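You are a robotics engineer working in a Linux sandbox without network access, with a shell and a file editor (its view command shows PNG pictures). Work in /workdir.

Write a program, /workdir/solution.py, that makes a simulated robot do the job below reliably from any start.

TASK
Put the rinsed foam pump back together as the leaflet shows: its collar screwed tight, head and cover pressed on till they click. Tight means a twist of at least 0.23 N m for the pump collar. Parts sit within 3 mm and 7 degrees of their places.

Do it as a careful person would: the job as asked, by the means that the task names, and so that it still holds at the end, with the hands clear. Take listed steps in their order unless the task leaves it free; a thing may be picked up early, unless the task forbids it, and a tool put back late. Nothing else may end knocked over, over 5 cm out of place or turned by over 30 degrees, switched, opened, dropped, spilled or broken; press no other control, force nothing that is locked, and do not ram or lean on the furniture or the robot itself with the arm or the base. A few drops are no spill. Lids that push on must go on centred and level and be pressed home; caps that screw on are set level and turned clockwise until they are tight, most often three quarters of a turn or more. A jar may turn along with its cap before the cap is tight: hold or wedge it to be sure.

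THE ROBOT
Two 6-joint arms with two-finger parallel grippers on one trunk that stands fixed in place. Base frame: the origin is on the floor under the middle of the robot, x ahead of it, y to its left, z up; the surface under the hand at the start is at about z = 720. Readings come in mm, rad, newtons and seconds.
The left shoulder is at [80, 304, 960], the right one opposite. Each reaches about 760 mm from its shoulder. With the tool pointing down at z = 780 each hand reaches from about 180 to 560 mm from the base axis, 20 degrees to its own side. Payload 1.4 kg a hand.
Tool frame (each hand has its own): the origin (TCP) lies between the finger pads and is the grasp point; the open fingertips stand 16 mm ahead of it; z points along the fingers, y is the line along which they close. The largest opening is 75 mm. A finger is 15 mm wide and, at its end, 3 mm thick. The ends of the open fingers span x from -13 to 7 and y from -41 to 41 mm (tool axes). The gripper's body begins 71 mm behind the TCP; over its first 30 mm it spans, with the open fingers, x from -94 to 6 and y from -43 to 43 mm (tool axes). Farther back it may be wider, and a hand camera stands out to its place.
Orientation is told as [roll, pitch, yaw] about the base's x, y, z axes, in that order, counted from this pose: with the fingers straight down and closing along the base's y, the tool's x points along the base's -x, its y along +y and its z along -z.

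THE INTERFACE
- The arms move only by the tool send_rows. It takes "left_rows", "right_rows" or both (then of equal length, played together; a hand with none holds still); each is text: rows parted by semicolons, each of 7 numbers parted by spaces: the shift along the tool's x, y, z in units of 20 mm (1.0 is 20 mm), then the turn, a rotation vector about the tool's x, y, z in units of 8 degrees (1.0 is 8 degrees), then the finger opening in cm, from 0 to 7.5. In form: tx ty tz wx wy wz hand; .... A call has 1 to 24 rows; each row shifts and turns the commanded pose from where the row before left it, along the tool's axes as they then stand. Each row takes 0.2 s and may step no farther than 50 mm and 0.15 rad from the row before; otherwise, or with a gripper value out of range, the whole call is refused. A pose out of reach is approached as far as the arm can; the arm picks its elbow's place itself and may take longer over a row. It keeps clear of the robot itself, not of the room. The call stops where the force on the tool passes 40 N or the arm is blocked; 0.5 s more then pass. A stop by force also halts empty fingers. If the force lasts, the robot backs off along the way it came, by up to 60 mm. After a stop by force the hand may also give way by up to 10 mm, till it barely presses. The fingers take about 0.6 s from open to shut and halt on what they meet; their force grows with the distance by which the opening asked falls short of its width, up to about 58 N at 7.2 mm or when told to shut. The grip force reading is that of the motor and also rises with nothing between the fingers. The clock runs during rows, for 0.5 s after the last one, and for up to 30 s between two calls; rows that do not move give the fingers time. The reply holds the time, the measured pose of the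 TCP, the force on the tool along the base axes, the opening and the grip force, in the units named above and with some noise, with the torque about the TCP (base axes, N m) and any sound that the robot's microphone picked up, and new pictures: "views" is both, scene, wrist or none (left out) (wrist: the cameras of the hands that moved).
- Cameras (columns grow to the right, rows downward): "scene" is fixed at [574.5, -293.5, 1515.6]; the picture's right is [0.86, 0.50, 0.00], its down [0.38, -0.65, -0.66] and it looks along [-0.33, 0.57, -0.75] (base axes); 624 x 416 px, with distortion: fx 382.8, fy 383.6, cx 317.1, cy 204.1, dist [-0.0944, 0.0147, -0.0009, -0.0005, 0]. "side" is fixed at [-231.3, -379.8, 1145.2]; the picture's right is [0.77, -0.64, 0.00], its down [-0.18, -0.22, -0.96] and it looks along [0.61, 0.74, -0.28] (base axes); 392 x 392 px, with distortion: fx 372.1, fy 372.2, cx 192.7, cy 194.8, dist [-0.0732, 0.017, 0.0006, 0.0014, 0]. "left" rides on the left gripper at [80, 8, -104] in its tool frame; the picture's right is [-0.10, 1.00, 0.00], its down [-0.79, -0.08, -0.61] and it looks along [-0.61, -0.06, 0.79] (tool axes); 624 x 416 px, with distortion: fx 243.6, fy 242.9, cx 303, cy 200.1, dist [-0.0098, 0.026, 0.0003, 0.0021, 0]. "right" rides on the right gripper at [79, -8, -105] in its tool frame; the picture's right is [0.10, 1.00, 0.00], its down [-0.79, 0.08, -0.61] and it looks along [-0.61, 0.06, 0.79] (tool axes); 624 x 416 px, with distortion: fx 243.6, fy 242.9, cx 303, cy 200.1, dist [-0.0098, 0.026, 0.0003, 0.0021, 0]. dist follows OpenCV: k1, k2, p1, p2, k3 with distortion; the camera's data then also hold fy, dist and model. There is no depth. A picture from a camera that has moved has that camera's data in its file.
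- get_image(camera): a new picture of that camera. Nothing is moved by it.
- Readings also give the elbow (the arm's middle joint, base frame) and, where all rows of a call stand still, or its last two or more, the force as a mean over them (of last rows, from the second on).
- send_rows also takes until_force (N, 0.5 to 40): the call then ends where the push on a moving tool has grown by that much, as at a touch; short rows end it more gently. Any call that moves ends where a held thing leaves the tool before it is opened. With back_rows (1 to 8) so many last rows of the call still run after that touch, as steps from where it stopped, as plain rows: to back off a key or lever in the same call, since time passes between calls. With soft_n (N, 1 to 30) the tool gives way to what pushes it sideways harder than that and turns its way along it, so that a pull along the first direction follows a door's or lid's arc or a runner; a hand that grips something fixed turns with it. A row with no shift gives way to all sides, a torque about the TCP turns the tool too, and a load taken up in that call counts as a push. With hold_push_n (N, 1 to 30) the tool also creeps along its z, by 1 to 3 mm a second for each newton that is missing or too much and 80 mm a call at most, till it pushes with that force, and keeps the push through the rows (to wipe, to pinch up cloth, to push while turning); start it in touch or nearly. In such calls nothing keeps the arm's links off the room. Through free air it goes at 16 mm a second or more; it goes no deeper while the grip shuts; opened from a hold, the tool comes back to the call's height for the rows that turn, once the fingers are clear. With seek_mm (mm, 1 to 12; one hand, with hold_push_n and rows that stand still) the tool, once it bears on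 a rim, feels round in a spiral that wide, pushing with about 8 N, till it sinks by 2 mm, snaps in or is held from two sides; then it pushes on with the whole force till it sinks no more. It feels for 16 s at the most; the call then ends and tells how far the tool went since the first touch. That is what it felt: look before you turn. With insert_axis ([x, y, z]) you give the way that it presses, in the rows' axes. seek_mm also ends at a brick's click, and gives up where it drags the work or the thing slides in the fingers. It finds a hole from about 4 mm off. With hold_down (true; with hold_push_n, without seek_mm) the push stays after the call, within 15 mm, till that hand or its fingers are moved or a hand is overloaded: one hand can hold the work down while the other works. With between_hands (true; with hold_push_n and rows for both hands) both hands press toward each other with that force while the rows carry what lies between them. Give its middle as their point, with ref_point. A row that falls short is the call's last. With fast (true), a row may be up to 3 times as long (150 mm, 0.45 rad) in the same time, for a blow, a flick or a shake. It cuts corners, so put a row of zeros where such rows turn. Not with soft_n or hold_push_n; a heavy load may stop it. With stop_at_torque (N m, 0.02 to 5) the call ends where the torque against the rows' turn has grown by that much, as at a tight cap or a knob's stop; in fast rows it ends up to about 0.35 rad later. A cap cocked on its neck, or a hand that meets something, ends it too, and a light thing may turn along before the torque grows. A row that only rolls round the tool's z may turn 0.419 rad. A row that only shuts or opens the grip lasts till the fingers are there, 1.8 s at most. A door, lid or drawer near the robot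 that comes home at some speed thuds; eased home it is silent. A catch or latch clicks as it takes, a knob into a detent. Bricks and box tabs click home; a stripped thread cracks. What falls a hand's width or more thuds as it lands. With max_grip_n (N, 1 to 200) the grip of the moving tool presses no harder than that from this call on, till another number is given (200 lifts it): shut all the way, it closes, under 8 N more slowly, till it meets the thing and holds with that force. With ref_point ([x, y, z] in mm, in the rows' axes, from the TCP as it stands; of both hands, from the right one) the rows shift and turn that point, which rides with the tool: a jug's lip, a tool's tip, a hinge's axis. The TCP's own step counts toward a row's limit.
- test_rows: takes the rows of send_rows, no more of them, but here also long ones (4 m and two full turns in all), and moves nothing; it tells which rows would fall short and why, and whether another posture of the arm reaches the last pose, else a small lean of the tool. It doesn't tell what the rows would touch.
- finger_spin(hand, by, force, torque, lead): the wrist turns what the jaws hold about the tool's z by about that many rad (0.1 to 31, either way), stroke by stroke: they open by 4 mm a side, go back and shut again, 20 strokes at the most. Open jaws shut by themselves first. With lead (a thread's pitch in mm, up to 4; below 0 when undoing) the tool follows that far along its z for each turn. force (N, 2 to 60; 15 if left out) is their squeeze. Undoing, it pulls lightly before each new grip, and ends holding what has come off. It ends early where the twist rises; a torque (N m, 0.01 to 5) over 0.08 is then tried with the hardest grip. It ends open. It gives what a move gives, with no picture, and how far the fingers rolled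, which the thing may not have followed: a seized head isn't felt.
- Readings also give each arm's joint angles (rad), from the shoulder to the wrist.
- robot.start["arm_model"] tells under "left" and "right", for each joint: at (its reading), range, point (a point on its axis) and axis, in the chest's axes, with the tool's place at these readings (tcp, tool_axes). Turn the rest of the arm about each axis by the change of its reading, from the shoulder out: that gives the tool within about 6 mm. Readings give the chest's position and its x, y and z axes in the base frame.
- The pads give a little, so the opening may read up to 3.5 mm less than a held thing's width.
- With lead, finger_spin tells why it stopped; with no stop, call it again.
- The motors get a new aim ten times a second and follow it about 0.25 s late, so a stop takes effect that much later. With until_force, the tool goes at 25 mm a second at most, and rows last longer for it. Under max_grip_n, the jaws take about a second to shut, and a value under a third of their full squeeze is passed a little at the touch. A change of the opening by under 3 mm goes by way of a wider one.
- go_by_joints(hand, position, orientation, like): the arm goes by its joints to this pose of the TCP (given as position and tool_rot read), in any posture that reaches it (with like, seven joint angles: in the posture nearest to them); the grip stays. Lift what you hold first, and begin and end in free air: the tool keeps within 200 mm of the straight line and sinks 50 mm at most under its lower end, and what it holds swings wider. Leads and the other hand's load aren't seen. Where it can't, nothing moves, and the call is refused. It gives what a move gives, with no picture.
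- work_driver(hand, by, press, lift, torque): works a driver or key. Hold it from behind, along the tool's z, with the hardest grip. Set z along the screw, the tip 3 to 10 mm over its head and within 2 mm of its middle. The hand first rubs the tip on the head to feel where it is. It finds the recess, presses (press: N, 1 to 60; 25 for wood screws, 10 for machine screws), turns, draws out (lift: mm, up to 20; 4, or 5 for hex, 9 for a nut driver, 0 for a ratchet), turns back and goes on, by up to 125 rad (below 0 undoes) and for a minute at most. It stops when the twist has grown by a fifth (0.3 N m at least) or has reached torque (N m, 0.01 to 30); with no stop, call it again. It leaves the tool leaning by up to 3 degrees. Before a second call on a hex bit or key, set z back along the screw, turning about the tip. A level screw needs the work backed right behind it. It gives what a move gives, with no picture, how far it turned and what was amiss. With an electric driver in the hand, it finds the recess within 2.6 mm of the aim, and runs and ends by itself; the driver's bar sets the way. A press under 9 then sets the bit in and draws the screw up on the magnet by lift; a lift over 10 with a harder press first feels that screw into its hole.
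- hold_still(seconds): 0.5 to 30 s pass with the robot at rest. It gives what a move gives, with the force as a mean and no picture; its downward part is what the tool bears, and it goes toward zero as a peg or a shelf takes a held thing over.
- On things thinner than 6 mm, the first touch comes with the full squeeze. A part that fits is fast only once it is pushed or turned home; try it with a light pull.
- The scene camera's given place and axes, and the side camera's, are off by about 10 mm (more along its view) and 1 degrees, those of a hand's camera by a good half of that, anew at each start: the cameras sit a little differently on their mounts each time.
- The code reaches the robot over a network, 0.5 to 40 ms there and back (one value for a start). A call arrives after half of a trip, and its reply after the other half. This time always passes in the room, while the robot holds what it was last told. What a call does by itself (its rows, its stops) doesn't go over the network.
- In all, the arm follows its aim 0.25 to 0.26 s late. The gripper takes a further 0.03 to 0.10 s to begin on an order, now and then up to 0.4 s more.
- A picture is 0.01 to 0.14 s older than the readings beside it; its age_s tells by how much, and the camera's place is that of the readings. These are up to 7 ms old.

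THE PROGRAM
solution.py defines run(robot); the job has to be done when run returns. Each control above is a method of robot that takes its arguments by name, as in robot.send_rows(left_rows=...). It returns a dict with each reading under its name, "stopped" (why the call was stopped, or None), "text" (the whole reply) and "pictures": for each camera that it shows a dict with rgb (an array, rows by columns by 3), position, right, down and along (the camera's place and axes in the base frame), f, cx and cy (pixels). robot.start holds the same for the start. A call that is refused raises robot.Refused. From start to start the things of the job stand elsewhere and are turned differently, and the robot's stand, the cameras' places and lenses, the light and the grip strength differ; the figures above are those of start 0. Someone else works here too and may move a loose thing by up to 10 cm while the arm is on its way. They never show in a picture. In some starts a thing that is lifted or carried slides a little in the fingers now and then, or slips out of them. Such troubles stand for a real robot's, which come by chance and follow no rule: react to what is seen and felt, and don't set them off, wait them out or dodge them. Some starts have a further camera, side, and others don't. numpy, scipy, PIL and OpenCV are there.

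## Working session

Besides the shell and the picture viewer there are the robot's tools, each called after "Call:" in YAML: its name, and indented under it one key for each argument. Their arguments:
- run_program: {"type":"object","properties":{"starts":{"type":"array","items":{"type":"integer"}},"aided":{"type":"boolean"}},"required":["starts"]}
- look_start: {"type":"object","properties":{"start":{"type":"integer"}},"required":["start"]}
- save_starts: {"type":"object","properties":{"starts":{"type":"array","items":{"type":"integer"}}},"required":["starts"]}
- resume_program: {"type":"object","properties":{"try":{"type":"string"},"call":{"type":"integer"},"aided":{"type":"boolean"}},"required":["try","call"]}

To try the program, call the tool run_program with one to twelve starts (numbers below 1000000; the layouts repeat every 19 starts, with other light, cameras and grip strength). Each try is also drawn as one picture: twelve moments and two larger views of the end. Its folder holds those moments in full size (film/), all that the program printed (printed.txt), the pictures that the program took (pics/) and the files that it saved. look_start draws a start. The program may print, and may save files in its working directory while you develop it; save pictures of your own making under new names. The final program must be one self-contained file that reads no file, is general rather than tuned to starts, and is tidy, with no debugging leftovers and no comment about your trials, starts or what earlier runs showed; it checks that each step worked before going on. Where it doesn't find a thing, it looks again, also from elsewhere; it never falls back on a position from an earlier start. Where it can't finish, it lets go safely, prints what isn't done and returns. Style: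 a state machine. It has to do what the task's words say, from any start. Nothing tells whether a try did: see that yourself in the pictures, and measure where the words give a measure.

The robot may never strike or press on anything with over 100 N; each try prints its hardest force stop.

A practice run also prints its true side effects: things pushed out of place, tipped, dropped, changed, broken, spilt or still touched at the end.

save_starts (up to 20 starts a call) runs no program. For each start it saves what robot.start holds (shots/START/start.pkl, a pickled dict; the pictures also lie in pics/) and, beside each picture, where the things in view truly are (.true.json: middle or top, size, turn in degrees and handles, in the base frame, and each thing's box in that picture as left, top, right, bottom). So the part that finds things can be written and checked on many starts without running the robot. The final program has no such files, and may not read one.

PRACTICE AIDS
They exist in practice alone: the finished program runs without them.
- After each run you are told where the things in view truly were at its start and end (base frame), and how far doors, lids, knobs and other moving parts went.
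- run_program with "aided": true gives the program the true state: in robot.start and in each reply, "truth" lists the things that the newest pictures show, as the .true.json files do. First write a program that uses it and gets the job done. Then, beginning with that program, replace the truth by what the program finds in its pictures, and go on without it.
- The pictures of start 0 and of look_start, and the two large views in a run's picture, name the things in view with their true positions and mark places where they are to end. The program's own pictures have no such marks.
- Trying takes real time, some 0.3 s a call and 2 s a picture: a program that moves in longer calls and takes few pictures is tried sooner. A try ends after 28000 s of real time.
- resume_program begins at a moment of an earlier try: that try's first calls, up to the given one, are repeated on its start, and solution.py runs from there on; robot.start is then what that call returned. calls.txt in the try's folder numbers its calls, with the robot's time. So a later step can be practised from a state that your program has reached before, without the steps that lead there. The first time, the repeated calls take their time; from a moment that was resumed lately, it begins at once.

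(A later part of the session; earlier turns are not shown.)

```bash
cd /workdir/dev; wc -l src/*.py; cat src/1_geometry.py src/2_parts.py
```

```text
   190 src/1_geometry.py
   166 src/2_parts.py
   397 src/3_vision.py
   271 src/4_room.py
   242 src/5_arm.py
   290 src/6_plans.py
   795 src/7_job.py
  2351 total
"""Puts a foam pump back together with two arms.

The hand cameras survey the table; the same pictures calibrate the soft arms. Each part is then
picked, measured in the hand against the pump by both cameras, lowered in, and checked. Lengths are
in mm, angles in rad, and positions in the base frame unless a name says otherwise.
"""
from dataclasses import dataclass, replace
from itertools import islice, product

import cv2
import numpy as np
from scipy.optimize import least_squares
from scipy.sparse.csgraph import dijkstra
from scipy.spatial.distance import cdist
from scipy.spatial.transform import Rotation

TABLE = 720.0
UP = np.array([0.0, 0.0, 1.0])
DOWN = np.diag([-1.0, 1.0, -1.0])


class Setback(Exception):
    """A step did not work out; the state machine looks again and retries."""


# ---------------------------------------------------------------- geometry

def norm(v):
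    return np.sqrt(np.einsum("...i,...i", v, v))


def unit(v):
    return v / np.maximum(norm(v), 1e-9)[..., None]


def turn(vector):
    return Rotation.from_rotvec(vector).as_matrix()


def turn_vector(matrix):
    return Rotation.from_matrix(matrix).as_rotvec()


def about(axis, angle):
    angle = np.asarray(angle, float)
    rot = np.zeros(angle.shape + (3, 3))
    i, j = (axis + 1) % 3, (axis + 2) % 3
    rot[..., axis, axis] = 1
    rot[..., i, i] = rot[..., j, j] = np.cos(angle)
    rot[..., j, i], rot[..., i, j] = np.sin(angle), -np.sin(angle)
    return rot


def facing(yaw, lean=0.0, roll=0.0):
    """Tool axes with the fingers leaning from straight down toward the heading yaw."""
    return about(2, yaw) @ about(1, -np.asarray(lean)) @ about(0, roll) @ DOWN


def frame(axis):
    """Right-handed axes whose z is the given one; y is level, and the base's y where z is about plumb."""
    x = unit(np.cross([0, 1, 0] if abs(axis[2]) > 0.94 else np.cross(UP, axis), axis))
    return np.c_[x, np.cross(axis, x), axis]


def angle_between(a, b):
    return np.arctan2(norm(np.cross(a, b)), a @ b)


def swing_onto(a, b):
    """The shortest rotation that takes the direction a to b."""
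    return turn(unit(np.cross(a, b)) * angle_between(a, b))


def circle(count):
    return np.arange(count) * 2 * np.pi / count


def grid(*axes):
    return np.stack(np.meshgrid(*axes, indexing="ij"), -1).reshape(-1, len(axes)).astype(float)


def span(half, step):
    return np.arange(-int(half / step), int(half / step) + 1) * step


# ---------------------------------------------------------------- the arm's build

JOINT_LOW = np.array([-2.5, -1.536, -1.536, -3.107, -1.536, -2.059])
JOINT_HIGH = np.array([2.5, 2.059, 1.483, -0.035, 1.536, 2.059])
LINKS = np.array([264.0, np.hypot(245, 60), 74.0])
ELBOW_BEND = np.arctan2(245, 60)
TO_WRIST = np.array([-44.0, 0.0, -166.2])
FINGERTIP = 16.0
ERROR_SPREAD = np.repeat([4.0, 2.0, 10.0, 1.0], [6, 3, 3, 3])


def forward(base, q):
    """TCP, tool axes, and the places of shoulder, elbow and the two wrist joints."""
    pitch = np.cumsum(q[..., 1:4], -1) + [0, ELBOW_BEND, np.pi]
    zero = np.zeros(q.shape[:-1] + (1,))
    out = 20 + np.concatenate([zero, np.cumsum(LINKS * np.sin(pitch), -1)], -1)
    high = np.concatenate([zero, np.cumsum(LINKS * np.cos(pitch), -1)], -1)
    chain = base + np.stack([out * np.cos(q[..., :1]), out * np.sin(q[..., :1]), high], -1)
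    rot = (about(2, q[..., 0]) @ about(1, pitch[..., 2] - np.pi)
           @ about(0, q[..., 4]) @ about(2, q[..., 5]) @ DOWN)
    return chain[..., 3, :] - rot @ TO_WRIST, rot, chain


def inverse(base, tcp, rot):
    wrist = tcp + rot @ TO_WRIST - base
    heading = np.arctan2(wrist[..., 1], wrist[..., 0])
    m = about(2, -heading) @ rot @ DOWN
    pitch = np.arctan2(m[..., 0, 2], m[..., 2, 2])
    out = norm(wrist[..., :2]) - 20 + LINKS[2] * np.sin(pitch)
    high = wrist[..., 2] + LINKS[2] * np.cos(pitch)
    upper, fore = LINKS[:2]
    bend = np.arccos(np.clip((out ** 2 + high ** 2 - upper ** 2 - fore ** 2) / (2 * upper * fore), -1, 1))
    shoulder = np.arctan2(out, high) - np.arctan2(fore * np.sin(bend), upper + fore * np.cos(bend))
    elbow = bend - ELBOW_BEND
    return np.stack([heading, shoulder, elbow, pitch - shoulder - elbow,
                     -np.arcsin(np.clip(m[..., 1, 2], -1, 1)), np.arctan2(m[..., 1, 0], m[..., 1, 1])], -1)


def joint_room(q):
    """How far the joints are from their limits and the elbow from being stretched."""
    return np.minimum(np.minimum(q - JOINT_LOW, JOINT_HIGH - q).min(-1), 0.6 * (q[..., 2] + ELBOW_BEND - 0.2))


def joint_error(error, q):
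    """What the true joints differ from the read ones: six offsets and three sags, in 0.01 rad."""
    tcp, rot, chain = forward(np.zeros(3), q)
    weight = tcp + rot @ [-44, 0, -120]
    out = np.stack([np.cos(q[..., 0]), np.sin(q[..., 0]), 0 * q[..., 0]], -1)
    lever = ((weight[..., None, :] - chain[..., :3, :]) * out[..., None, :]).sum(-1) / 300
    change = np.zeros(q.shape) + error[:6]
    change[..., 1:4] += error[6:9] * (lever - [0.9, 0.5, 0])
    return change / 100


def finger_balls():
    """Balls (x, y, z, radius) that fill the finger on the tool's +y side when it is shut."""
    balls = []
    for z in (13.5, 8, 1, -8, -19, -32, -47, -61):
        far = np.interp(z, [-62, -42, 16], [-94, -57, -6.5])
        radius = np.interp(z, [-53, -11, 16], [12.5, 3.7, 2.0])
        count = 2 + int((6.6 - far) / (2 * radius + 6))
        balls += [(x, radius, z, radius) for x in np.linspace(6.6 - radius, far + radius, count)]
    return np.array(balls)


FINGER_BALLS = finger_balls()
PALM_BALLS = np.vstack([np.c_[grid([-81, -56, -31, -6], [-31, 0, 31], [-86]), np.full(12, 17.0)],
                        [(-44, 0, -125, 40), (-44, 0, -160, 42)]])
CAMERA_BALLS = np.array([(86, 0, -113, 24), (50, 0, -125, 10), (20, 0, -130, 10)], float)

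# The outlines of the two fingers as the left hand's camera sees them when they are shut.
FINGER_OUTLINES = np.array([
    [(6.88, -24.8, -59.48), (6.57, -25.04, -52.77), (6.62, -7.36, -10.89), (6.46, -2.81, 15.36),
     (6.75, -0.11, 16.69), (-6.76, 0.32, 15.32), (-56.66, -2.73, -41.62)],
    [(4.31, 24.9, -60.95), (5.98, 23.6, -48.44), (6.57, 7.35, -10.92), (6.44, 2.81, 15.36),
     (6.74, 0.16, 16.66), (-6.8, -0.34, 15.3), (-46.93, 1.91, -30.59)]])


def hand_balls(gap):
    """Groups of balls in tool axes: two fingers, the palm, the camera."""
    finger = FINGER_BALLS + [0, gap / 2, 0, 0]
    return [finger, finger * [1, -1, 1, 1], PALM_BALLS, CAMERA_BALLS]


def link_balls(chain):
    """Balls along the upper arm, the forearm and the wrist, with the wrist's motor."""
    elbow, knuckle, wrist = chain[..., 1, :], chain[..., 2, :], chain[..., 3, :]
    along = unit(knuckle - elbow)
    level = unit((knuckle - chain[..., 0, :]) * [1, 1, 0])
    side = np.cross(UP, level)
    back = np.cross(along, side)
    motor = np.cross(unit(wrist - knuckle), side)
    centres = [chain[..., 0, :] * (1 - f) + elbow * f for f in (0.5, 0.75, 1)]
    centres += [elbow * (1 - f) + knuckle * f + back * 50 * (1 - f) for f in (0.15, 0.35, 0.55, 0.78, 1)]
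    centres += [wrist, wrist + motor * 58]
    centres = np.stack(centres, -2)
    return np.concatenate([centres, np.full(centres.shape[:-1] + (1,), 44.0)], -1)


def carried(balls, tcp, rot):
    """Balls in tool axes, placed at one pose or at many."""
    centres = tcp[..., None, :] + balls[:, :3] @ np.swapaxes(rot, -1, -2)
    return np.concatenate([centres, np.broadcast_to(balls[:, 3:], centres.shape[:-1] + (1,))], -1)


# ---------------------------------------------------------------- the parts

class Kind:
    """A part as a solid of revolution.

    The profile, (radius, height), runs from the foot up the outside and down the inside. The tint
    is the mix of red, green and blue in which the part is brighter than its surroundings (none for
    a part that is told by its fine texture), and contrast is by about how much at least. A pale part
    is also told by the run of its faint edges. The part is held with squeeze newtons at the first of
    the heights pinches, and at any of them to be set down again.
    """

    def __init__(self, name, profile, tint, contrast, pinches=(0.0,), squeeze=0.0, clear=False):
        self.name, self.contrast, self.squeeze, self.clear = name, contrast, squeeze, clear
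        self.pinches, self.pinch = pinches, pinches[0]
        self.profile = np.array(profile, float)
        self.tint = None if tint is None else np.array(tint, np.float32)
        self.pale = tint is GREY
        self.radius, self.height = self.profile.max(0)
        self.stands = self.height < 5 * self.profile[1, 0]
        section = np.zeros((int(self.height * 5) + 12, int(self.radius * 5) + 12), np.uint8)
        corners = self.profile - (self.profile[:, :1] == 0) * [1, 0]
        cv2.fillPoly(section, [np.round((corners * 5 + [0, 5]) * 16).astype(np.int32)], 1, shift=4)
        self.section = section > 0
        self.core = cv2.erode(section, np.ones((3, 3), np.uint8), borderType=cv2.BORDER_REPLICATE) > 0
        self.field = cv2.distanceTransform(1 - np.pad(section, ((150, 150), (0, 150))), cv2.DIST_L2, 0) / 5
        self.known_edges = {}

    def width_at(self, height):
        return 2 * self.radius_at(height - 3, height + 3)

    def radius_at(self, low, high):
        rows = self.section[max(int(low * 5) + 5, 0):max(int(high * 5) + 6, 0)]
        return np.nonzero(rows.any(0))[0].max() / 5 if rows.any() else 0.0

    def distance(self, radial, height):
        cell = np.stack([height * 5 + 155, radial * 5], -1)
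        inside = np.clip(cell, 0, np.array(self.field.shape) - 1)
        row, column = np.moveaxis(np.round(inside).astype(int), -1, 0)
        return np.hypot(self.field[row, column], norm(cell - inside) / 5)

    def hit(self, section, starts, ways, reach):
        points = starts[:, None] + reach[None, :, None] * ways[:, None]
        row = np.clip(np.round(points[..., 2] * 5 + 5).astype(int), 0, section.shape[0] - 1)
        column = np.minimum(np.round(norm(points[..., :2]) * 5).astype(int), section.shape[1] - 1)
        return section[row, column].any(1)

    def edges(self, eye):
        """Points, tangents and outward ways (zero off the outline) of the edges seen from eye."""
        sight = eye - UP * self.height / 2
        key = (round(np.arctan2(sight[2], norm(sight[:2])) / 0.03), round(np.log(max(norm(sight), 60)) / 0.06))
        if key not in self.known_edges:
            rise, distance = key[0] * 0.03, np.exp(key[1] * 0.06)
            spot = distance * np.array([abs(np.cos(rise)), 0, np.sin(rise)]) + UP * self.height / 2
            self.known_edges[key] = self.trace_edges(spot, distance / 100)
        return self.known_edges[key] @ about(2, np.arctan2(eye[1], eye[0])).T

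    def trace_edges(self, eye, step):
        def swept(pairs, angles):
            return np.stack(np.broadcast_arrays(pairs[..., 0] * np.cos(angles), pairs[..., 0] * np.sin(angles),
                                                pairs[..., 1]), -1)

        runs = np.diff(self.profile, axis=0)
        normals = unit(runs[:, ::-1] * [1, -1])
        found = []
        for k, (start, run, normal) in enumerate(zip(self.profile, runs, normals)):
            cosine = (start[0] - normal[1] * (eye[2] - start[1]) / max(normal[0], 1e-6)) / eye[0]
            if normal[0] > 1e-3 and abs(cosine) < 1:
                count = max(1, int(norm(run) / step))
                line = start + (np.arange(count)[:, None] + 0.5) / count * run
                for angle in np.arccos(cosine) * np.array([[1], [-1]]) * np.ones(count):
                    found.append([swept(line, angle), swept(unit(run), angle), swept(normal, angle)])
            before = normals[k - 1]
            if k and start[0] > 0 and before[0] * normal[1] > before[1] * normal[0]:
                count = max(6, int(2 * np.pi * start[0] / step))
                angle = (np.arange(count) + 0.5) * 2 * np.pi / count
                ring = swept(start, angle)
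                lit = [((eye - ring) * swept(n, angle)).sum(1) > 0 for n in (before, normal)]
                rim = lit[0] != lit[1]
                keep = rim | (lit[0] & lit[1] & (before @ normal < 0.8))
                tangent = swept(np.array([1.0, 0]), angle + np.pi / 2)
                found.append([ring[keep], tangent[keep], (swept(before + normal, angle) * rim[:, None])[keep]])
        points, tangents, normals = np.concatenate(found, 1)
        sight = unit(eye - points)
        reach = np.arange(0.8, np.hypot(self.height, 2 * self.radius), 0.8)
        outward = unit(np.cross(tangents, sight))
        outward *= np.sign((outward * normals).sum(1))[:, None]
        outward[self.hit(self.section, points + 0.8 * outward, sight, np.r_[-reach, reach])] = 0
        return np.array([points, tangents, outward])[:, ~self.hit(self.core, points, sight, reach)]

    def rests(self):
        """Ways to lie on the table other than upright: the axis' slope and the middle's height."""
        hull = cv2.convexHull(np.vstack([self.profile, self.profile * [-1, 1]]).astype(np.float32))[:, 0]
        middle = np.array([0, self.height / 2])
        found = []
        for a, b in zip(hull, np.roll(hull, -1, 0)):
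            inward = unit((b - a)[::-1] * [1, -1])
            inward *= np.sign(inward @ (middle - a))
            if norm(b - a) > 0.3 * self.height and inward[0] >= 0 and inward[1] < 0.9:
                found.append((np.arccos(np.clip(inward[1], -1, 1)), inward @ (middle - a)))
        return found


GREY = (0.33, 0.33, 0.33)
BOTTLE = Kind("bottle", [(0, 0), (27, 0), (29, 2), (29, 88), (26.8, 96), (19.5, 103), (19.5, 118), (16.6, 118),
                         (16.6, 100), (26, 88), (26, 3), (0, 3)], GREY, 0.1, pinches=(111, 75, 45), squeeze=30)
BARREL = Kind("barrel", [(0, 0), (2.5, 0), (2.5, 44), (7.5, 48), (7.5, 74), (16, 82), (16, 106), (19, 106), (19, 114),
                         (14.3, 114), (14.3, 83), (5.8, 75), (5.8, 50), (0, 50)], (-1, 0, 1), 0.15, pinches=(110, 88, 60), squeeze=35)
SPRING = Kind("spring", [(0, 0), (4.9, 0), (4.9, 36), (0, 36)], None, 0.1, pinches=(32, 18), squeeze=10)
PIN = Kind("pin", [(0, 0), (0.8, 0), (2.5, 4.5), (2.5, 26), (4.8, 26), (4.8, 28.5), (2.5, 28.5), (2.5, 44), (1.5, 46), (0, 46)],
           (1, -0.5, -0.5), 0.15, pinches=(42, 14), squeeze=12)
PISTON = Kind("piston", [(0, 0), (13.5, 0), (13.5, 10), (6.2, 10), (6.2, 47.2), (4, 47.2), (4, 12), (0, 12)],
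              (-0.5, 1, -0.5), 0.1, pinches=(38, 24), squeeze=35)
COLLAR = Kind("collar", [(20.5, 0), (25.4, 0), (25.4, 14.4), (23, 14.4), (23, 24), (10, 24), (10, 30.3), (6.8, 30.3),
                         (6.8, 20.5), (20.5, 20.5), (20.5, 0)], (0.5, 0.5, -1), 0.2, pinches=(9.5,), squeeze=35)
MESH = Kind("mesh", [(0, 0), (3.5, 0), (3.5, 10), (6, 10), (6, 20), (0, 20)], (1, 0, -1), 0.2, pinches=(18, 14), squeeze=20)
HEAD = Kind("head", [(6.3, 0), (9.2, 0), (9.2, 20), (15.5, 22), (15.5, 28), (14, 29.4), (0, 29.4), (0, 21), (6.3, 21),
                     (6.3, 0)], (-0.33, -0.33, -0.33), 0.15, pinches=(23,), squeeze=35)
COVER = Kind("cover", [(0, 0), (26, 0), (26, 52), (24, 54), (0, 54)], GREY, 0.03, pinches=(33, 20), squeeze=35, clear=True)
HOUSING = Kind("housing", [(0, 0), (29, 0), (29, 115), (22, 127), (0, 130)], (-1, 0, 1), 0.06, clear=True)

# The leaflet's order, with the height of each part's foot over the table in the finished pump.
SEAT = {BOTTLE: 0.0, BARREL: 12.0, SPRING: 62.0, PIN: 72.0, PISTON: 100.5, COLLAR: 105.8, MESH: 138.0,
        HEAD: 137.0, COVER: 120.2}
PUMP_BELOW_MESH = tuple(SEAT)[:6]
HOLDER_PLATE, HOLDER_RAIL = 5.0, 20.0


@dataclass
class Body:
    """A part where it is believed to be. What lies under floor is hidden in something else."""
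    kind: Kind
    middle: np.ndarray
    axis: np.ndarray
    floor: float = -np.inf
    score: float = 0.0

    def at(self, height):
        return self.middle + self.axis * (height - self.kind.height / 2)

    @property
    def upright(self):
        return self.axis[2] > 0.94

    def moved(self, shift, rot=np.eye(3)):
        return Body(self.kind, shift + rot @ self.middle, rot @ self.axis, score=self.score)

    def distance(self, points):
        offset = points - self.at(0)
        height = offset @ self.axis
        return self.kind.distance(norm(offset - height[..., None] * self.axis), height)

    def balls(self):
        """Small balls that trace the part's skin from inside."""
        found = []
        for height in np.linspace(2, self.kind.height - 2, 2 + int(self.kind.height / 12)):
            radius = self.kind.radius_at(height - 2, height + 2)
            ring = about(2, circle(8 if radius > 8 else 1))[:, :, 0] @ frame(self.axis).T * (radius - 2) * (radius > 8)
            found += [np.r_[self.at(height) + spoke, 2.0] for spoke in ring]
        return np.array(found)


def standing(kind, xy, foot=0.0, floor=-np.inf):
    return Body(kind, np.array([xy[0], xy[1], TABLE + foot + kind.height / 2]), UP, TABLE + floor)
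```

```bash
cd /workdir/dev; cat src/3_vision.py
```

```text
# ---------------------------------------------------------------- pictures

class Lens:
    def __init__(self, picture):
        self.focal = np.array([picture["f"], picture.get("fy", picture["f"])], float)
        self.centre = np.array([picture["cx"], picture["cy"]], float)
        self.bend = picture.get("dist", [0.0] * 5)

    def pixels(self, points):
        depth = np.maximum(points[..., 2], 0.3 * norm(points[..., :2]) + 1e-6)
        x, y = points[..., 0] / depth, points[..., 1] / depth
        r = x * x + y * y
        k1, k2, p1, p2, k3 = self.bend
        gain = 1 + r * (k1 + r * (k2 + r * k3))
        return np.stack([x * gain + 2 * p1 * x * y + p2 * (r + 2 * x * x),
                         y * gain + p1 * (r + 2 * y * y) + 2 * p2 * x * y], -1) * self.focal + self.centre

    def ray(self, pixel):
        ray = np.r_[(pixel - self.centre) / self.focal, 1.0]
        for _ in range(12):
            ray[:2] += 0.8 * (pixel - self.pixels(ray)) / self.focal
        return unit(ray)


def sample(image, pixels, outside=0.0):
    flat = pixels.reshape(-1, 2).astype(np.float32)
    padded = np.vstack([flat, np.zeros((1024 - len(flat) % 1024, 2), np.float32)]).reshape(-1, 1024, 2)
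    values = cv2.remap(image, padded, None, cv2.INTER_LINEAR, borderValue=outside)
    return values.ravel()[:len(flat)].reshape(pixels.shape[:-1])


def find_edges(image, pixels, normals, reach, signed=True):
    """Along each normal, the offset of the image's nearest steep fall, and its steepness."""
    steps = span(reach + 1.5, 0.5)
    lines = pixels[:, None] + steps[None, :, None] * normals[:, None]
    beside = 0.8 * normals[:, None, ::-1] * [1, -1]
    values = (2 * sample(image, lines) + sample(image, lines + beside) + sample(image, lines - beside)) / 4
    fall = values[:, :-2] - values[:, 2:]
    fall = (fall[:, :-2] + 2 * fall[:, 1:-1] + fall[:, 2:]) / 4
    fall = fall if signed else np.abs(fall)
    steps = steps[3:-3]
    before, here, after = fall[:, :-2], fall[:, 1:-1], fall[:, 2:]
    merit = np.where((here >= before) & (here >= after), here, 0) * np.exp(-0.5 * (steps / reach) ** 2)
    best = np.arange(len(pixels)), merit.argmax(1)
    offset = steps[best[1]] + 0.25 * (before - after)[best] / np.minimum((before - 2 * here + after)[best], -1e-6)
    found = merit[best] > 0
    return offset * found, here[best] * found


def find_mount(picture, eye, axes, side, gap):
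    """Corrects a hand camera's place in its tool frame by the outline of the fingers."""
    lens = Lens(picture)
    dark = -np.log(picture["rgb"].astype(np.float32).mean(2) + 20)
    points, tangents, hands = [], [], []
    for outline, way in zip(FINGER_OUTLINES, (-1, 1)):
        corners = (outline + [0, way * gap / 2, 0]) * [1, side, 1]
        for a, b in zip(corners, corners[1:]):
            count = int(np.clip(norm(b - a) / 3.5, 1, 14))
            points += [a + f * (b - a) for f in (np.arange(count) + 1.5) / (count + 2)]
            tangents += [unit(b - a)] * count
            hands += [-way * side] * count
    points, tangents, hands = np.array(points), np.array(tangents), np.array(hands)

    def outline_at(change):
        rot = axes @ turn(change[3:] / 100)
        pixels = lens.pixels((points - eye - change[:3]) @ rot)
        along = unit(lens.pixels((points + 0.1 * tangents - eye - change[:3]) @ rot) - pixels)
        return pixels, along[:, ::-1] * [1, -1] * hands[:, None]

    shifts = grid(span(14, 1.5), span(14, 1.5), span(24, 2)) @ axes.T
    pixels, normals = lens.pixels((points - eye - shifts[:, None]) @ axes), outline_at(np.zeros(6))[1]
    soft = cv2.GaussianBlur(dark, (0, 0), 1.5)
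    merit = np.minimum(sample(soft, pixels - 3 * normals) - sample(soft, pixels + 3 * normals), 0.6).mean(1)
    change = np.r_[shifts[merit.argmax()], 0, 0, 0]
    dark = -picture["rgb"].astype(np.float32).mean(2)
    for reach in (6, 4, 3, 2, 1.5):
        pixels, normals = outline_at(change)
        offset, steep = find_edges(dark, pixels, normals, reach)
        found = pixels + offset[:, None] * normals
        change = least_squares(
            lambda c: np.r_[((outline_at(c)[0] - found) * normals).sum(1) * (steep > 6), c[:3] / 30, c[3:] / 3],
            change, loss="cauchy", f_scale=0.15 * reach).x
    return eye + change[:3], axes @ turn(change[3:] / 100)


class View:
    """A picture of a hand's camera, with the robot's own parts masked out."""

    def __init__(self, picture, arm):
        self.lens, self.arm, self.joints = Lens(picture), arm, arm.joints()
        self.raw, self.channels = picture["rgb"], {}
        sparse = self.raw[::3, ::3].astype(np.float32)
        lit = sparse[sparse.min(2) >= np.percentile(sparse.min(2), 55)] + 1
        self.white = np.median(lit / lit.mean(1, keepdims=True), 0) * max(np.percentile(lit.mean(1), 25), 30)
        self.place(np.zeros(3))
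        self.mask()

    @property
    def rgb(self):
        return self.raw * np.float32(1 / self.white)

    def place(self, shift):
        """Places the camera by the arm's present calibration, and by shift beyond that."""
        tcp, rot = self.arm.true_pose(self.joints)
        self.shift, self.eye, self.axes = shift, tcp + rot @ self.arm.eye + shift, rot @ self.arm.eye_axes

    def mask(self):
        hidden = np.zeros(self.raw.shape[:2], np.uint8)
        ring = unit(grid(*[(-1, -0.4, 0.4, 1)] * 3))
        for balls in [own + np.r_[self.shift, 0] for own in self.arm.outline()[:3]] + self.arm.other.outline():
            balls = balls[(balls[:, :3] - self.eye) @ self.axes[:, 2] > 15]
            if len(balls):
                rim = self.project(balls[:, None, :3] + (balls[:, None, 3:] + 0.7) * ring).reshape(-1, 2)
                cv2.fillConvexPoly(hidden, cv2.convexHull(np.clip(rim, -3000, 3000).astype(np.int32)), 1)
        hidden[[0, -1]] = hidden[:, [0, -1]] = 1
        self.open = 1 - cv2.dilate(hidden, np.ones((5, 5), np.uint8)).astype(np.float32)

    def project(self, points):
        return self.lens.pixels((points - self.eye) @ self.axes)

    def shows(self, points):
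        return sample(self.open, self.project(points)) > 0.5

    def channel(self, tint, blur=0.0):
        key = None if tint is None else tuple(tint), blur
        if key not in self.channels:
            if blur:
                image = cv2.GaussianBlur(self.channel(tint), (0, 0), blur)
            elif tint is None:
                image = 8 * np.sqrt(np.maximum(cv2.cornerMinEigenVal(np.log(self.rgb.mean(2) + 0.3), 3), 0))
                image = cv2.GaussianBlur(np.minimum(image, 0.5), (0, 0), 1.0)
            else:
                image = self.rgb @ np.float32(tint)
            self.channels = {**dict(list(self.channels.items())[-2:]), key: image}
        return self.channels[key]

    def grain(self):
        """The direction of even faint edges, as the cosine and sine of twice their normal's angle."""
        if "grain" not in self.channels:
            soft = cv2.GaussianBlur(np.log(self.rgb.mean(2) + 0.3), (0, 0), 1.0)
            down, right = np.gradient(soft)
            power = right * right + down * down + 0.008 ** 2
            self.channels["grain"] = (right * right - down * down) / power, 2 * right * down / power
        return self.channels["grain"]

    def normals(self, points, tangents, outward):
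        """Pixels of edge points and their normals in the picture, outward where that is known."""
        pixels = self.project(points)
        normals = unit(self.project(points + 0.1 * tangents) - pixels)[:, ::-1] * [1, -1]
        inward = ((self.project(points + 0.1 * outward) - pixels) * normals).sum(1) < 0
        return pixels, np.where(inward[:, None], -normals, normals)

    def edges_of(self, body, others=()):
        axes, foot = frame(body.axis), body.at(0)
        points, tangents, outward = body.kind.edges((self.eye - foot) @ axes) @ axes.T
        keep = (foot[2] + points[:, 2] > body.floor) & ~self.arm.room.behind_holder(self.eye, foot + points)
        for other in others:
            if other is not body and not other.kind.clear:
                keep[keep] = ~self.covered(foot + points[keep], other)
        return foot + points[keep], tangents[keep], outward[keep]

    def covered(self, points, body):
        """Which points lie behind an opaque body."""
        axes, foot = frame(body.axis), body.at(0)
        sight = (self.eye - points) @ axes
        reach = np.arange(1.5, 160, 1.5)
        return body.kind.hit(body.kind.section, (points - foot) @ axes, unit(sight), reach)

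    def sets_off(self, body):
        """Whether a part stands out as its tint says. A pale one does so only against the table."""
        return not body.kind.pale or unit(body.middle - self.eye)[2] < -0.7


# ---------------------------------------------------------------- finding things

def match(views, edges_in, tint, contrast, shifts, most):
    """How well an outline fits the pictures at each shift: 1 for a clear edge all round in many views."""
    total, weight = np.zeros(len(shifts)), np.zeros(len(shifts))
    for view in views:
        points, tangents, outward = edges_in(view)
        chosen = np.nonzero(outward.any(1))[0]
        if len(chosen) < 4 or not view.shows(points[chosen].mean(0) + shifts[::7]).any():
            continue
        chosen = chosen[np.linspace(0, len(chosen) - 1, min(most, len(chosen))).astype(int)]
        normals = 1.6 * view.normals(points[chosen], tangents[chosen], outward[chosen])[1]
        pixels = view.project((points[chosen] + shifts[:, None]).astype(np.float32))
        image, seen = view.channel(tint, 1.0), sample(view.open, pixels)
        step = np.tanh((sample(image, pixels - normals) - sample(image, pixels + normals)) / contrast)
        share = min(1.0, 300 / norm(points.mean(0) - view.eye)) ** 2
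        total += share * (step * seen).mean(1)
        weight += share * seen.mean(1)
    return total / (weight + 0.3)


def merits_among(view, body, others, shifts, most=90):
    """How well a body fits one view at each shift, counting less where little of it can be seen."""
    points, tangents, outward = view.edges_of(body, others)
    pale = body.kind.pale
    chosen = np.nonzero(view.shows(points) & (outward.any(1) | pale))[0]
    if len(chosen) < 4:
        return np.zeros(len(shifts))
    chosen = chosen[np.linspace(0, len(chosen) - 1, min(most if pale else 50, len(chosen))).astype(int)]
    normals = view.normals(points[chosen], tangents[chosen], outward[chosen])[1]
    pixels = view.project((points[chosen] + shifts[:, None]).astype(np.float32))
    merit = 0.0
    if pale:
        (cosine, sine), (x, y) = view.grain(), normals.T
        merit = sample(cosine, pixels) * (x * x - y * y) + sample(sine, pixels) * 2 * x * y
    if view.sets_off(body):
        image, normals = view.channel(body.kind.tint, 1.0), 1.6 * normals * outward[chosen].any(1)[:, None]
        step = np.tanh((sample(image, pixels - normals) - sample(image, pixels + normals)) / body.kind.contrast)
        merit = (merit + step) / (1 + 0.5 * pale)
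    return (merit * sample(view.open, pixels)).sum(1) / (len(chosen) + 8)


def best_shift(views, body, shifts, most=60):
    """The body at the one of the shifts where it fits the views best, with its merit there as its score."""
    if body.kind.pale:
        merit = sum((merits_among(view, body, (), shifts, most) for view in views), 0 * shifts[:, 0]) / (len(views) + 0.1)
    else:
        merit = match(views, lambda view: view.edges_of(body), body.kind.tint, body.kind.contrast, shifts, most)
    return replace(body, middle=body.middle + shifts[merit.argmax()], score=merit.max())


def sightings(view, group, others, reach):
    """The few shifts at which a group of bodies fits a view best, their merits, and how firm each is.

    The last one stands for the group not being seen at all.
    """
    axes, steps = frame(unit(group[-1].middle - view.eye)), span(reach, 1)
    depths = span(reach, 6)
    shifts = grid(depths, steps, steps)[:, [1, 2, 0]] @ axes.T
    merits = sum(merits_among(view, body, others, shifts) for body in group).reshape(len(depths), -1)
    best = merits.max(0).astype(np.float32)
    peaks = np.nonzero(best == cv2.dilate(best.reshape(len(steps), -1), np.ones((5, 5))).ravel())[0]
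    peaks = peaks[np.argsort(-best[peaks])[:6]]
    firm = axes @ np.diag(1 / np.array([1.2, 1.2, 10]) ** 2) @ axes.T
    return (np.vstack([shifts[merits.argmax(0)[peaks] * len(best) + peaks], np.zeros(3)]), np.r_[best[peaks], 0.12],
            np.array([firm] * len(peaks) + [0 * firm]))


def likeliest(sighted, mixes, spreads):
    """The shifts that explain one of each set of sightings best, and the merits of those taken.

    Each set sees the sum of the unknown shifts that its row of mixes gives.
    """
    matrix, pull, cost = np.diag(1 / np.ravel(spreads) ** 2.0)[None], np.zeros((1, np.size(spreads))), np.zeros(1)
    for (shifts, merits, firm), mix in zip(sighted, mixes):
        seen, drawn = np.kron(mix, np.eye(3)), np.einsum("kij,kj->ki", firm, shifts)
        matrix = (matrix[:, None] + seen.T @ firm @ seen).reshape(-1, *matrix.shape[1:])
        pull = (pull[:, None] + drawn @ seen).reshape(-1, pull.shape[1])
        cost = (cost[:, None] + (drawn * shifts).sum(1) - 50 * merits).ravel()
    answers = np.linalg.solve(matrix, pull[..., None])[..., 0]
    best = (cost - (pull * answers).sum(1)).argmin()
    taken = np.unravel_index(best, [len(merits) for _, merits, _ in sighted])
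    return answers[best].reshape(-1, 3), np.array([merits[k] for (_, merits, _), k in zip(sighted, taken)])


def measure(view, body, reach, others):
    """Edge points of a body, the normals and pixels at which they are found, and their weights."""
    points, tangents, outward = view.edges_of(body, others)
    keep = view.shows(points) & (outward.any(1) | (reach < 2.2 and body.kind.tint is not None))
    outline = outward[keep].any(1)
    if outline.sum() < 4:
        return None
    pixels, normals = view.normals(points[keep], tangents[keep], outward[keep])
    offset, steep = find_edges(view.channel(body.kind.tint), pixels, normals, reach, view.sets_off(body))
    inner_offset, inner_steep = find_edges(view.channel(GREY), pixels, normals, reach, signed=False)
    usual = max(0.6 * np.percentile(steep[outline], 70), 0.25 * body.kind.contrast)
    weights = np.where(outline, np.clip(steep / usual, 0, 1), 0.4 * np.clip(inner_steep / 0.06, 0, 1)) ** 2
    found = pixels + np.where(outline, offset, inner_offset)[:, None] * normals
    return points[keep], normals, found, weights, outline


def fit(views, bodies, spreads, loose=(), reaches=(5, 3.5, 2.5, 1.5, 1.5)):
    """Moves bodies onto the edges in the views, and the cameras of the loose views with them.

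    spreads holds for each body how far its middle may be off in x, y and z, and its axis in rad.
    Each body comes back with the share of its outline that was found as its score.
    """
    start, bodies = bodies, [replace(body) for body in bodies]
    stiff = 1 / np.concatenate([np.r_[s, s[3], s[3]] for s in spreads] + [np.full(3, 5.0) for _ in loose]) ** 2
    for reach in reaches:
        hits, counts = np.zeros(len(bodies)), np.zeros(len(bodies))
        matrix = np.diag(stiff)
        pull = stiff * np.concatenate([np.r_[was.middle - now.middle, np.cross(now.axis, was.axis)]
                                       for was, now in zip(start, bodies)] + [-view.shift for view in loose])
        slopes, misses, weights = [np.zeros((0, len(stiff)))], [np.zeros(0)], [np.zeros(0)]
        for (k, body), view in product(enumerate(bodies), views):
            edges = measure(view, body, reach, bodies)
            if edges is None:
                continue
            points, normals, found, weight, outline = edges
            pixels = view.project(points)
            gain = np.stack([((view.project(points + 0.1 * e) - pixels) * normals).sum(1) * 10 for e in np.eye(3)], 1)
            slope = np.zeros((len(points), len(stiff)))
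            slope[:, 6 * k:6 * k + 6] = np.c_[gain, np.cross(points - body.middle, gain)]
            if view in loose:
                column = 6 * len(bodies) + 3 * loose.index(view)
                slope[:, column:column + 3] = -gain
            miss = ((found - pixels) * normals).sum(1)
            slopes, misses, weights = slopes + [slope], misses + [miss], weights + [weight]
            hits[k] += ((np.abs(miss) < 1.0) & (weight > 0.25) & outline).sum()
            counts[k] += outline.sum()
        slopes, misses, weights = np.vstack(slopes), np.concatenate(misses), np.concatenate(weights)
        change = np.zeros(len(stiff))
        for _ in range(4):
            trust = weights / (1 + ((misses - slopes @ change) / (0.3 * reach)) ** 2)
            change = np.linalg.solve(matrix + slopes.T @ (slopes * trust[:, None]), pull + slopes.T @ (trust * misses))
        for k, body in enumerate(bodies):
            body.middle = body.middle + change[6 * k:6 * k + 3]
            body.axis = turn(change[6 * k + 3:6 * k + 6]) @ body.axis
            body.score = hits[k] / (counts[k] + 3)
        for view, step in zip(loose, change[6 * len(bodies):].reshape(-1, 3)):
            view.place(view.shift + step)
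    return bodies


def as_laid_out(kind, xy):
    """A part the way it is put ready: upright, and the pin in its holder."""
    return standing(kind, xy, HOLDER_PLATE, HOLDER_RAIL + 2) if kind is PIN else standing(kind, xy)


def colour_masks(view):
    red, green, blue = np.moveaxis(view.rgb, 2, 0)
    light = red + green + blue + 0.25
    warm, leaf = (red - green) / light, (green - blue) / light
    return {PISTON: (green - np.maximum(red, blue)) / light > 0.06,
            COLLAR: (leaf > 0.14) & (green > 0.66 * red),
            MESH: (warm + leaf > 0.2) & (green < 0.62 * red) & (leaf > 0.06),
            PIN: (warm > 0.13) & (leaf < 0.04)}


def coloured_parts(view):
    """The standing, strongly coloured parts in a single picture whose camera may be well off."""
    found = []
    for kind, mask in colour_masks(view).items():
        _, _, stats, centres = cv2.connectedComponentsWithStats((mask & (view.open > 0.5)).astype(np.uint8))
        for area, centre in zip(stats[1:, 4], centres[1:]):
            ray = view.axes @ view.lens.ray(centre)
            if area < 8 or ray[2] > -0.3:
                continue
            body = as_laid_out(kind, (0, 0))
            level = body.middle[2] + (10 if kind is PIN else 0)
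            distance = (level - view.eye[2]) / ray[2]
            size = area * (distance / view.lens.focal[0]) ** 2 * (ray @ view.axes[:, 2]) ** 3
            if 0.5 < size / (np.pi * kind.radius ** 2) < 4:
                body.middle[:2] = (view.eye + distance * ray)[:2]
                body = best_shift([view], body, grid(span(10, 1), span(10, 1), [0]))
                body, = fit([view], [body], [(10, 10, 10, 0.01)], reaches=(2.5, 1.5, 1.5))
                if body.score > 0.55:
                    found.append(body)
    return found


def bearing(view, body):
    return view, body.kind, body.middle, view.project(body.middle)


def adjust(arms, bearings):
    """Fits the arms' errors so that all bearings of a standing part meet in one place."""
    kinds = list(dict.fromkeys(kind for _, kind, _, _ in bearings))
    heights = [as_laid_out(kind, (0, 0)).middle[2] for kind in kinds]
    places = [np.median([middle[:2] for _, k, middle, _ in bearings if k is kind], 0) for kind in kinds]
    groups = [[b for b in bearings if b[0].arm is arm] for arm in arms]

    def misses(x):
        middles = np.c_[x[30:].reshape(-1, 2), heights]
        out = []
        for arm, error, group in zip(arms, x[:30].reshape(2, 15), groups):
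            out.append(0.3 * error / ERROR_SPREAD)
            if group:
                tcp, rot = arm.true_pose(np.array([b[0].joints for b in group]), error)
                sight = middles[[kinds.index(b[1]) for b in group]] - tcp - rot @ arm.eye
                pixels = group[0][0].lens.pixels((sight[:, None] @ rot @ arm.eye_axes)[:, 0])
                out.append((pixels - [b[3] for b in group]).ravel())
        return np.concatenate(out)

    x = np.concatenate([arm.error for arm in arms] + places)
    for loss, scale in (("soft_l1", 3.0), ("cauchy", 1.0)):
        x = least_squares(misses, x, loss=loss, f_scale=scale).x
    for arm, error in zip(arms, x[:30].reshape(2, 15)):
        arm.error = error
    return dict(zip(kinds, x[30:].reshape(-1, 2)))


def agreeing(bearings, within):
    """For each kind, the largest group of bearings that point to about one place."""
    kept = []
    for kind in dict.fromkeys(b[1] for b in bearings):
        own = [b for b in bearings if b[1] is kind]
        places = np.array([b[2][:2] for b in own])
        near = norm(places[:, None] - places) < within
        kept += [b for b, close in zip(own, near[near.sum(1).argmax()]) if close and near.sum(1).max() > 1]
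    return kept
```

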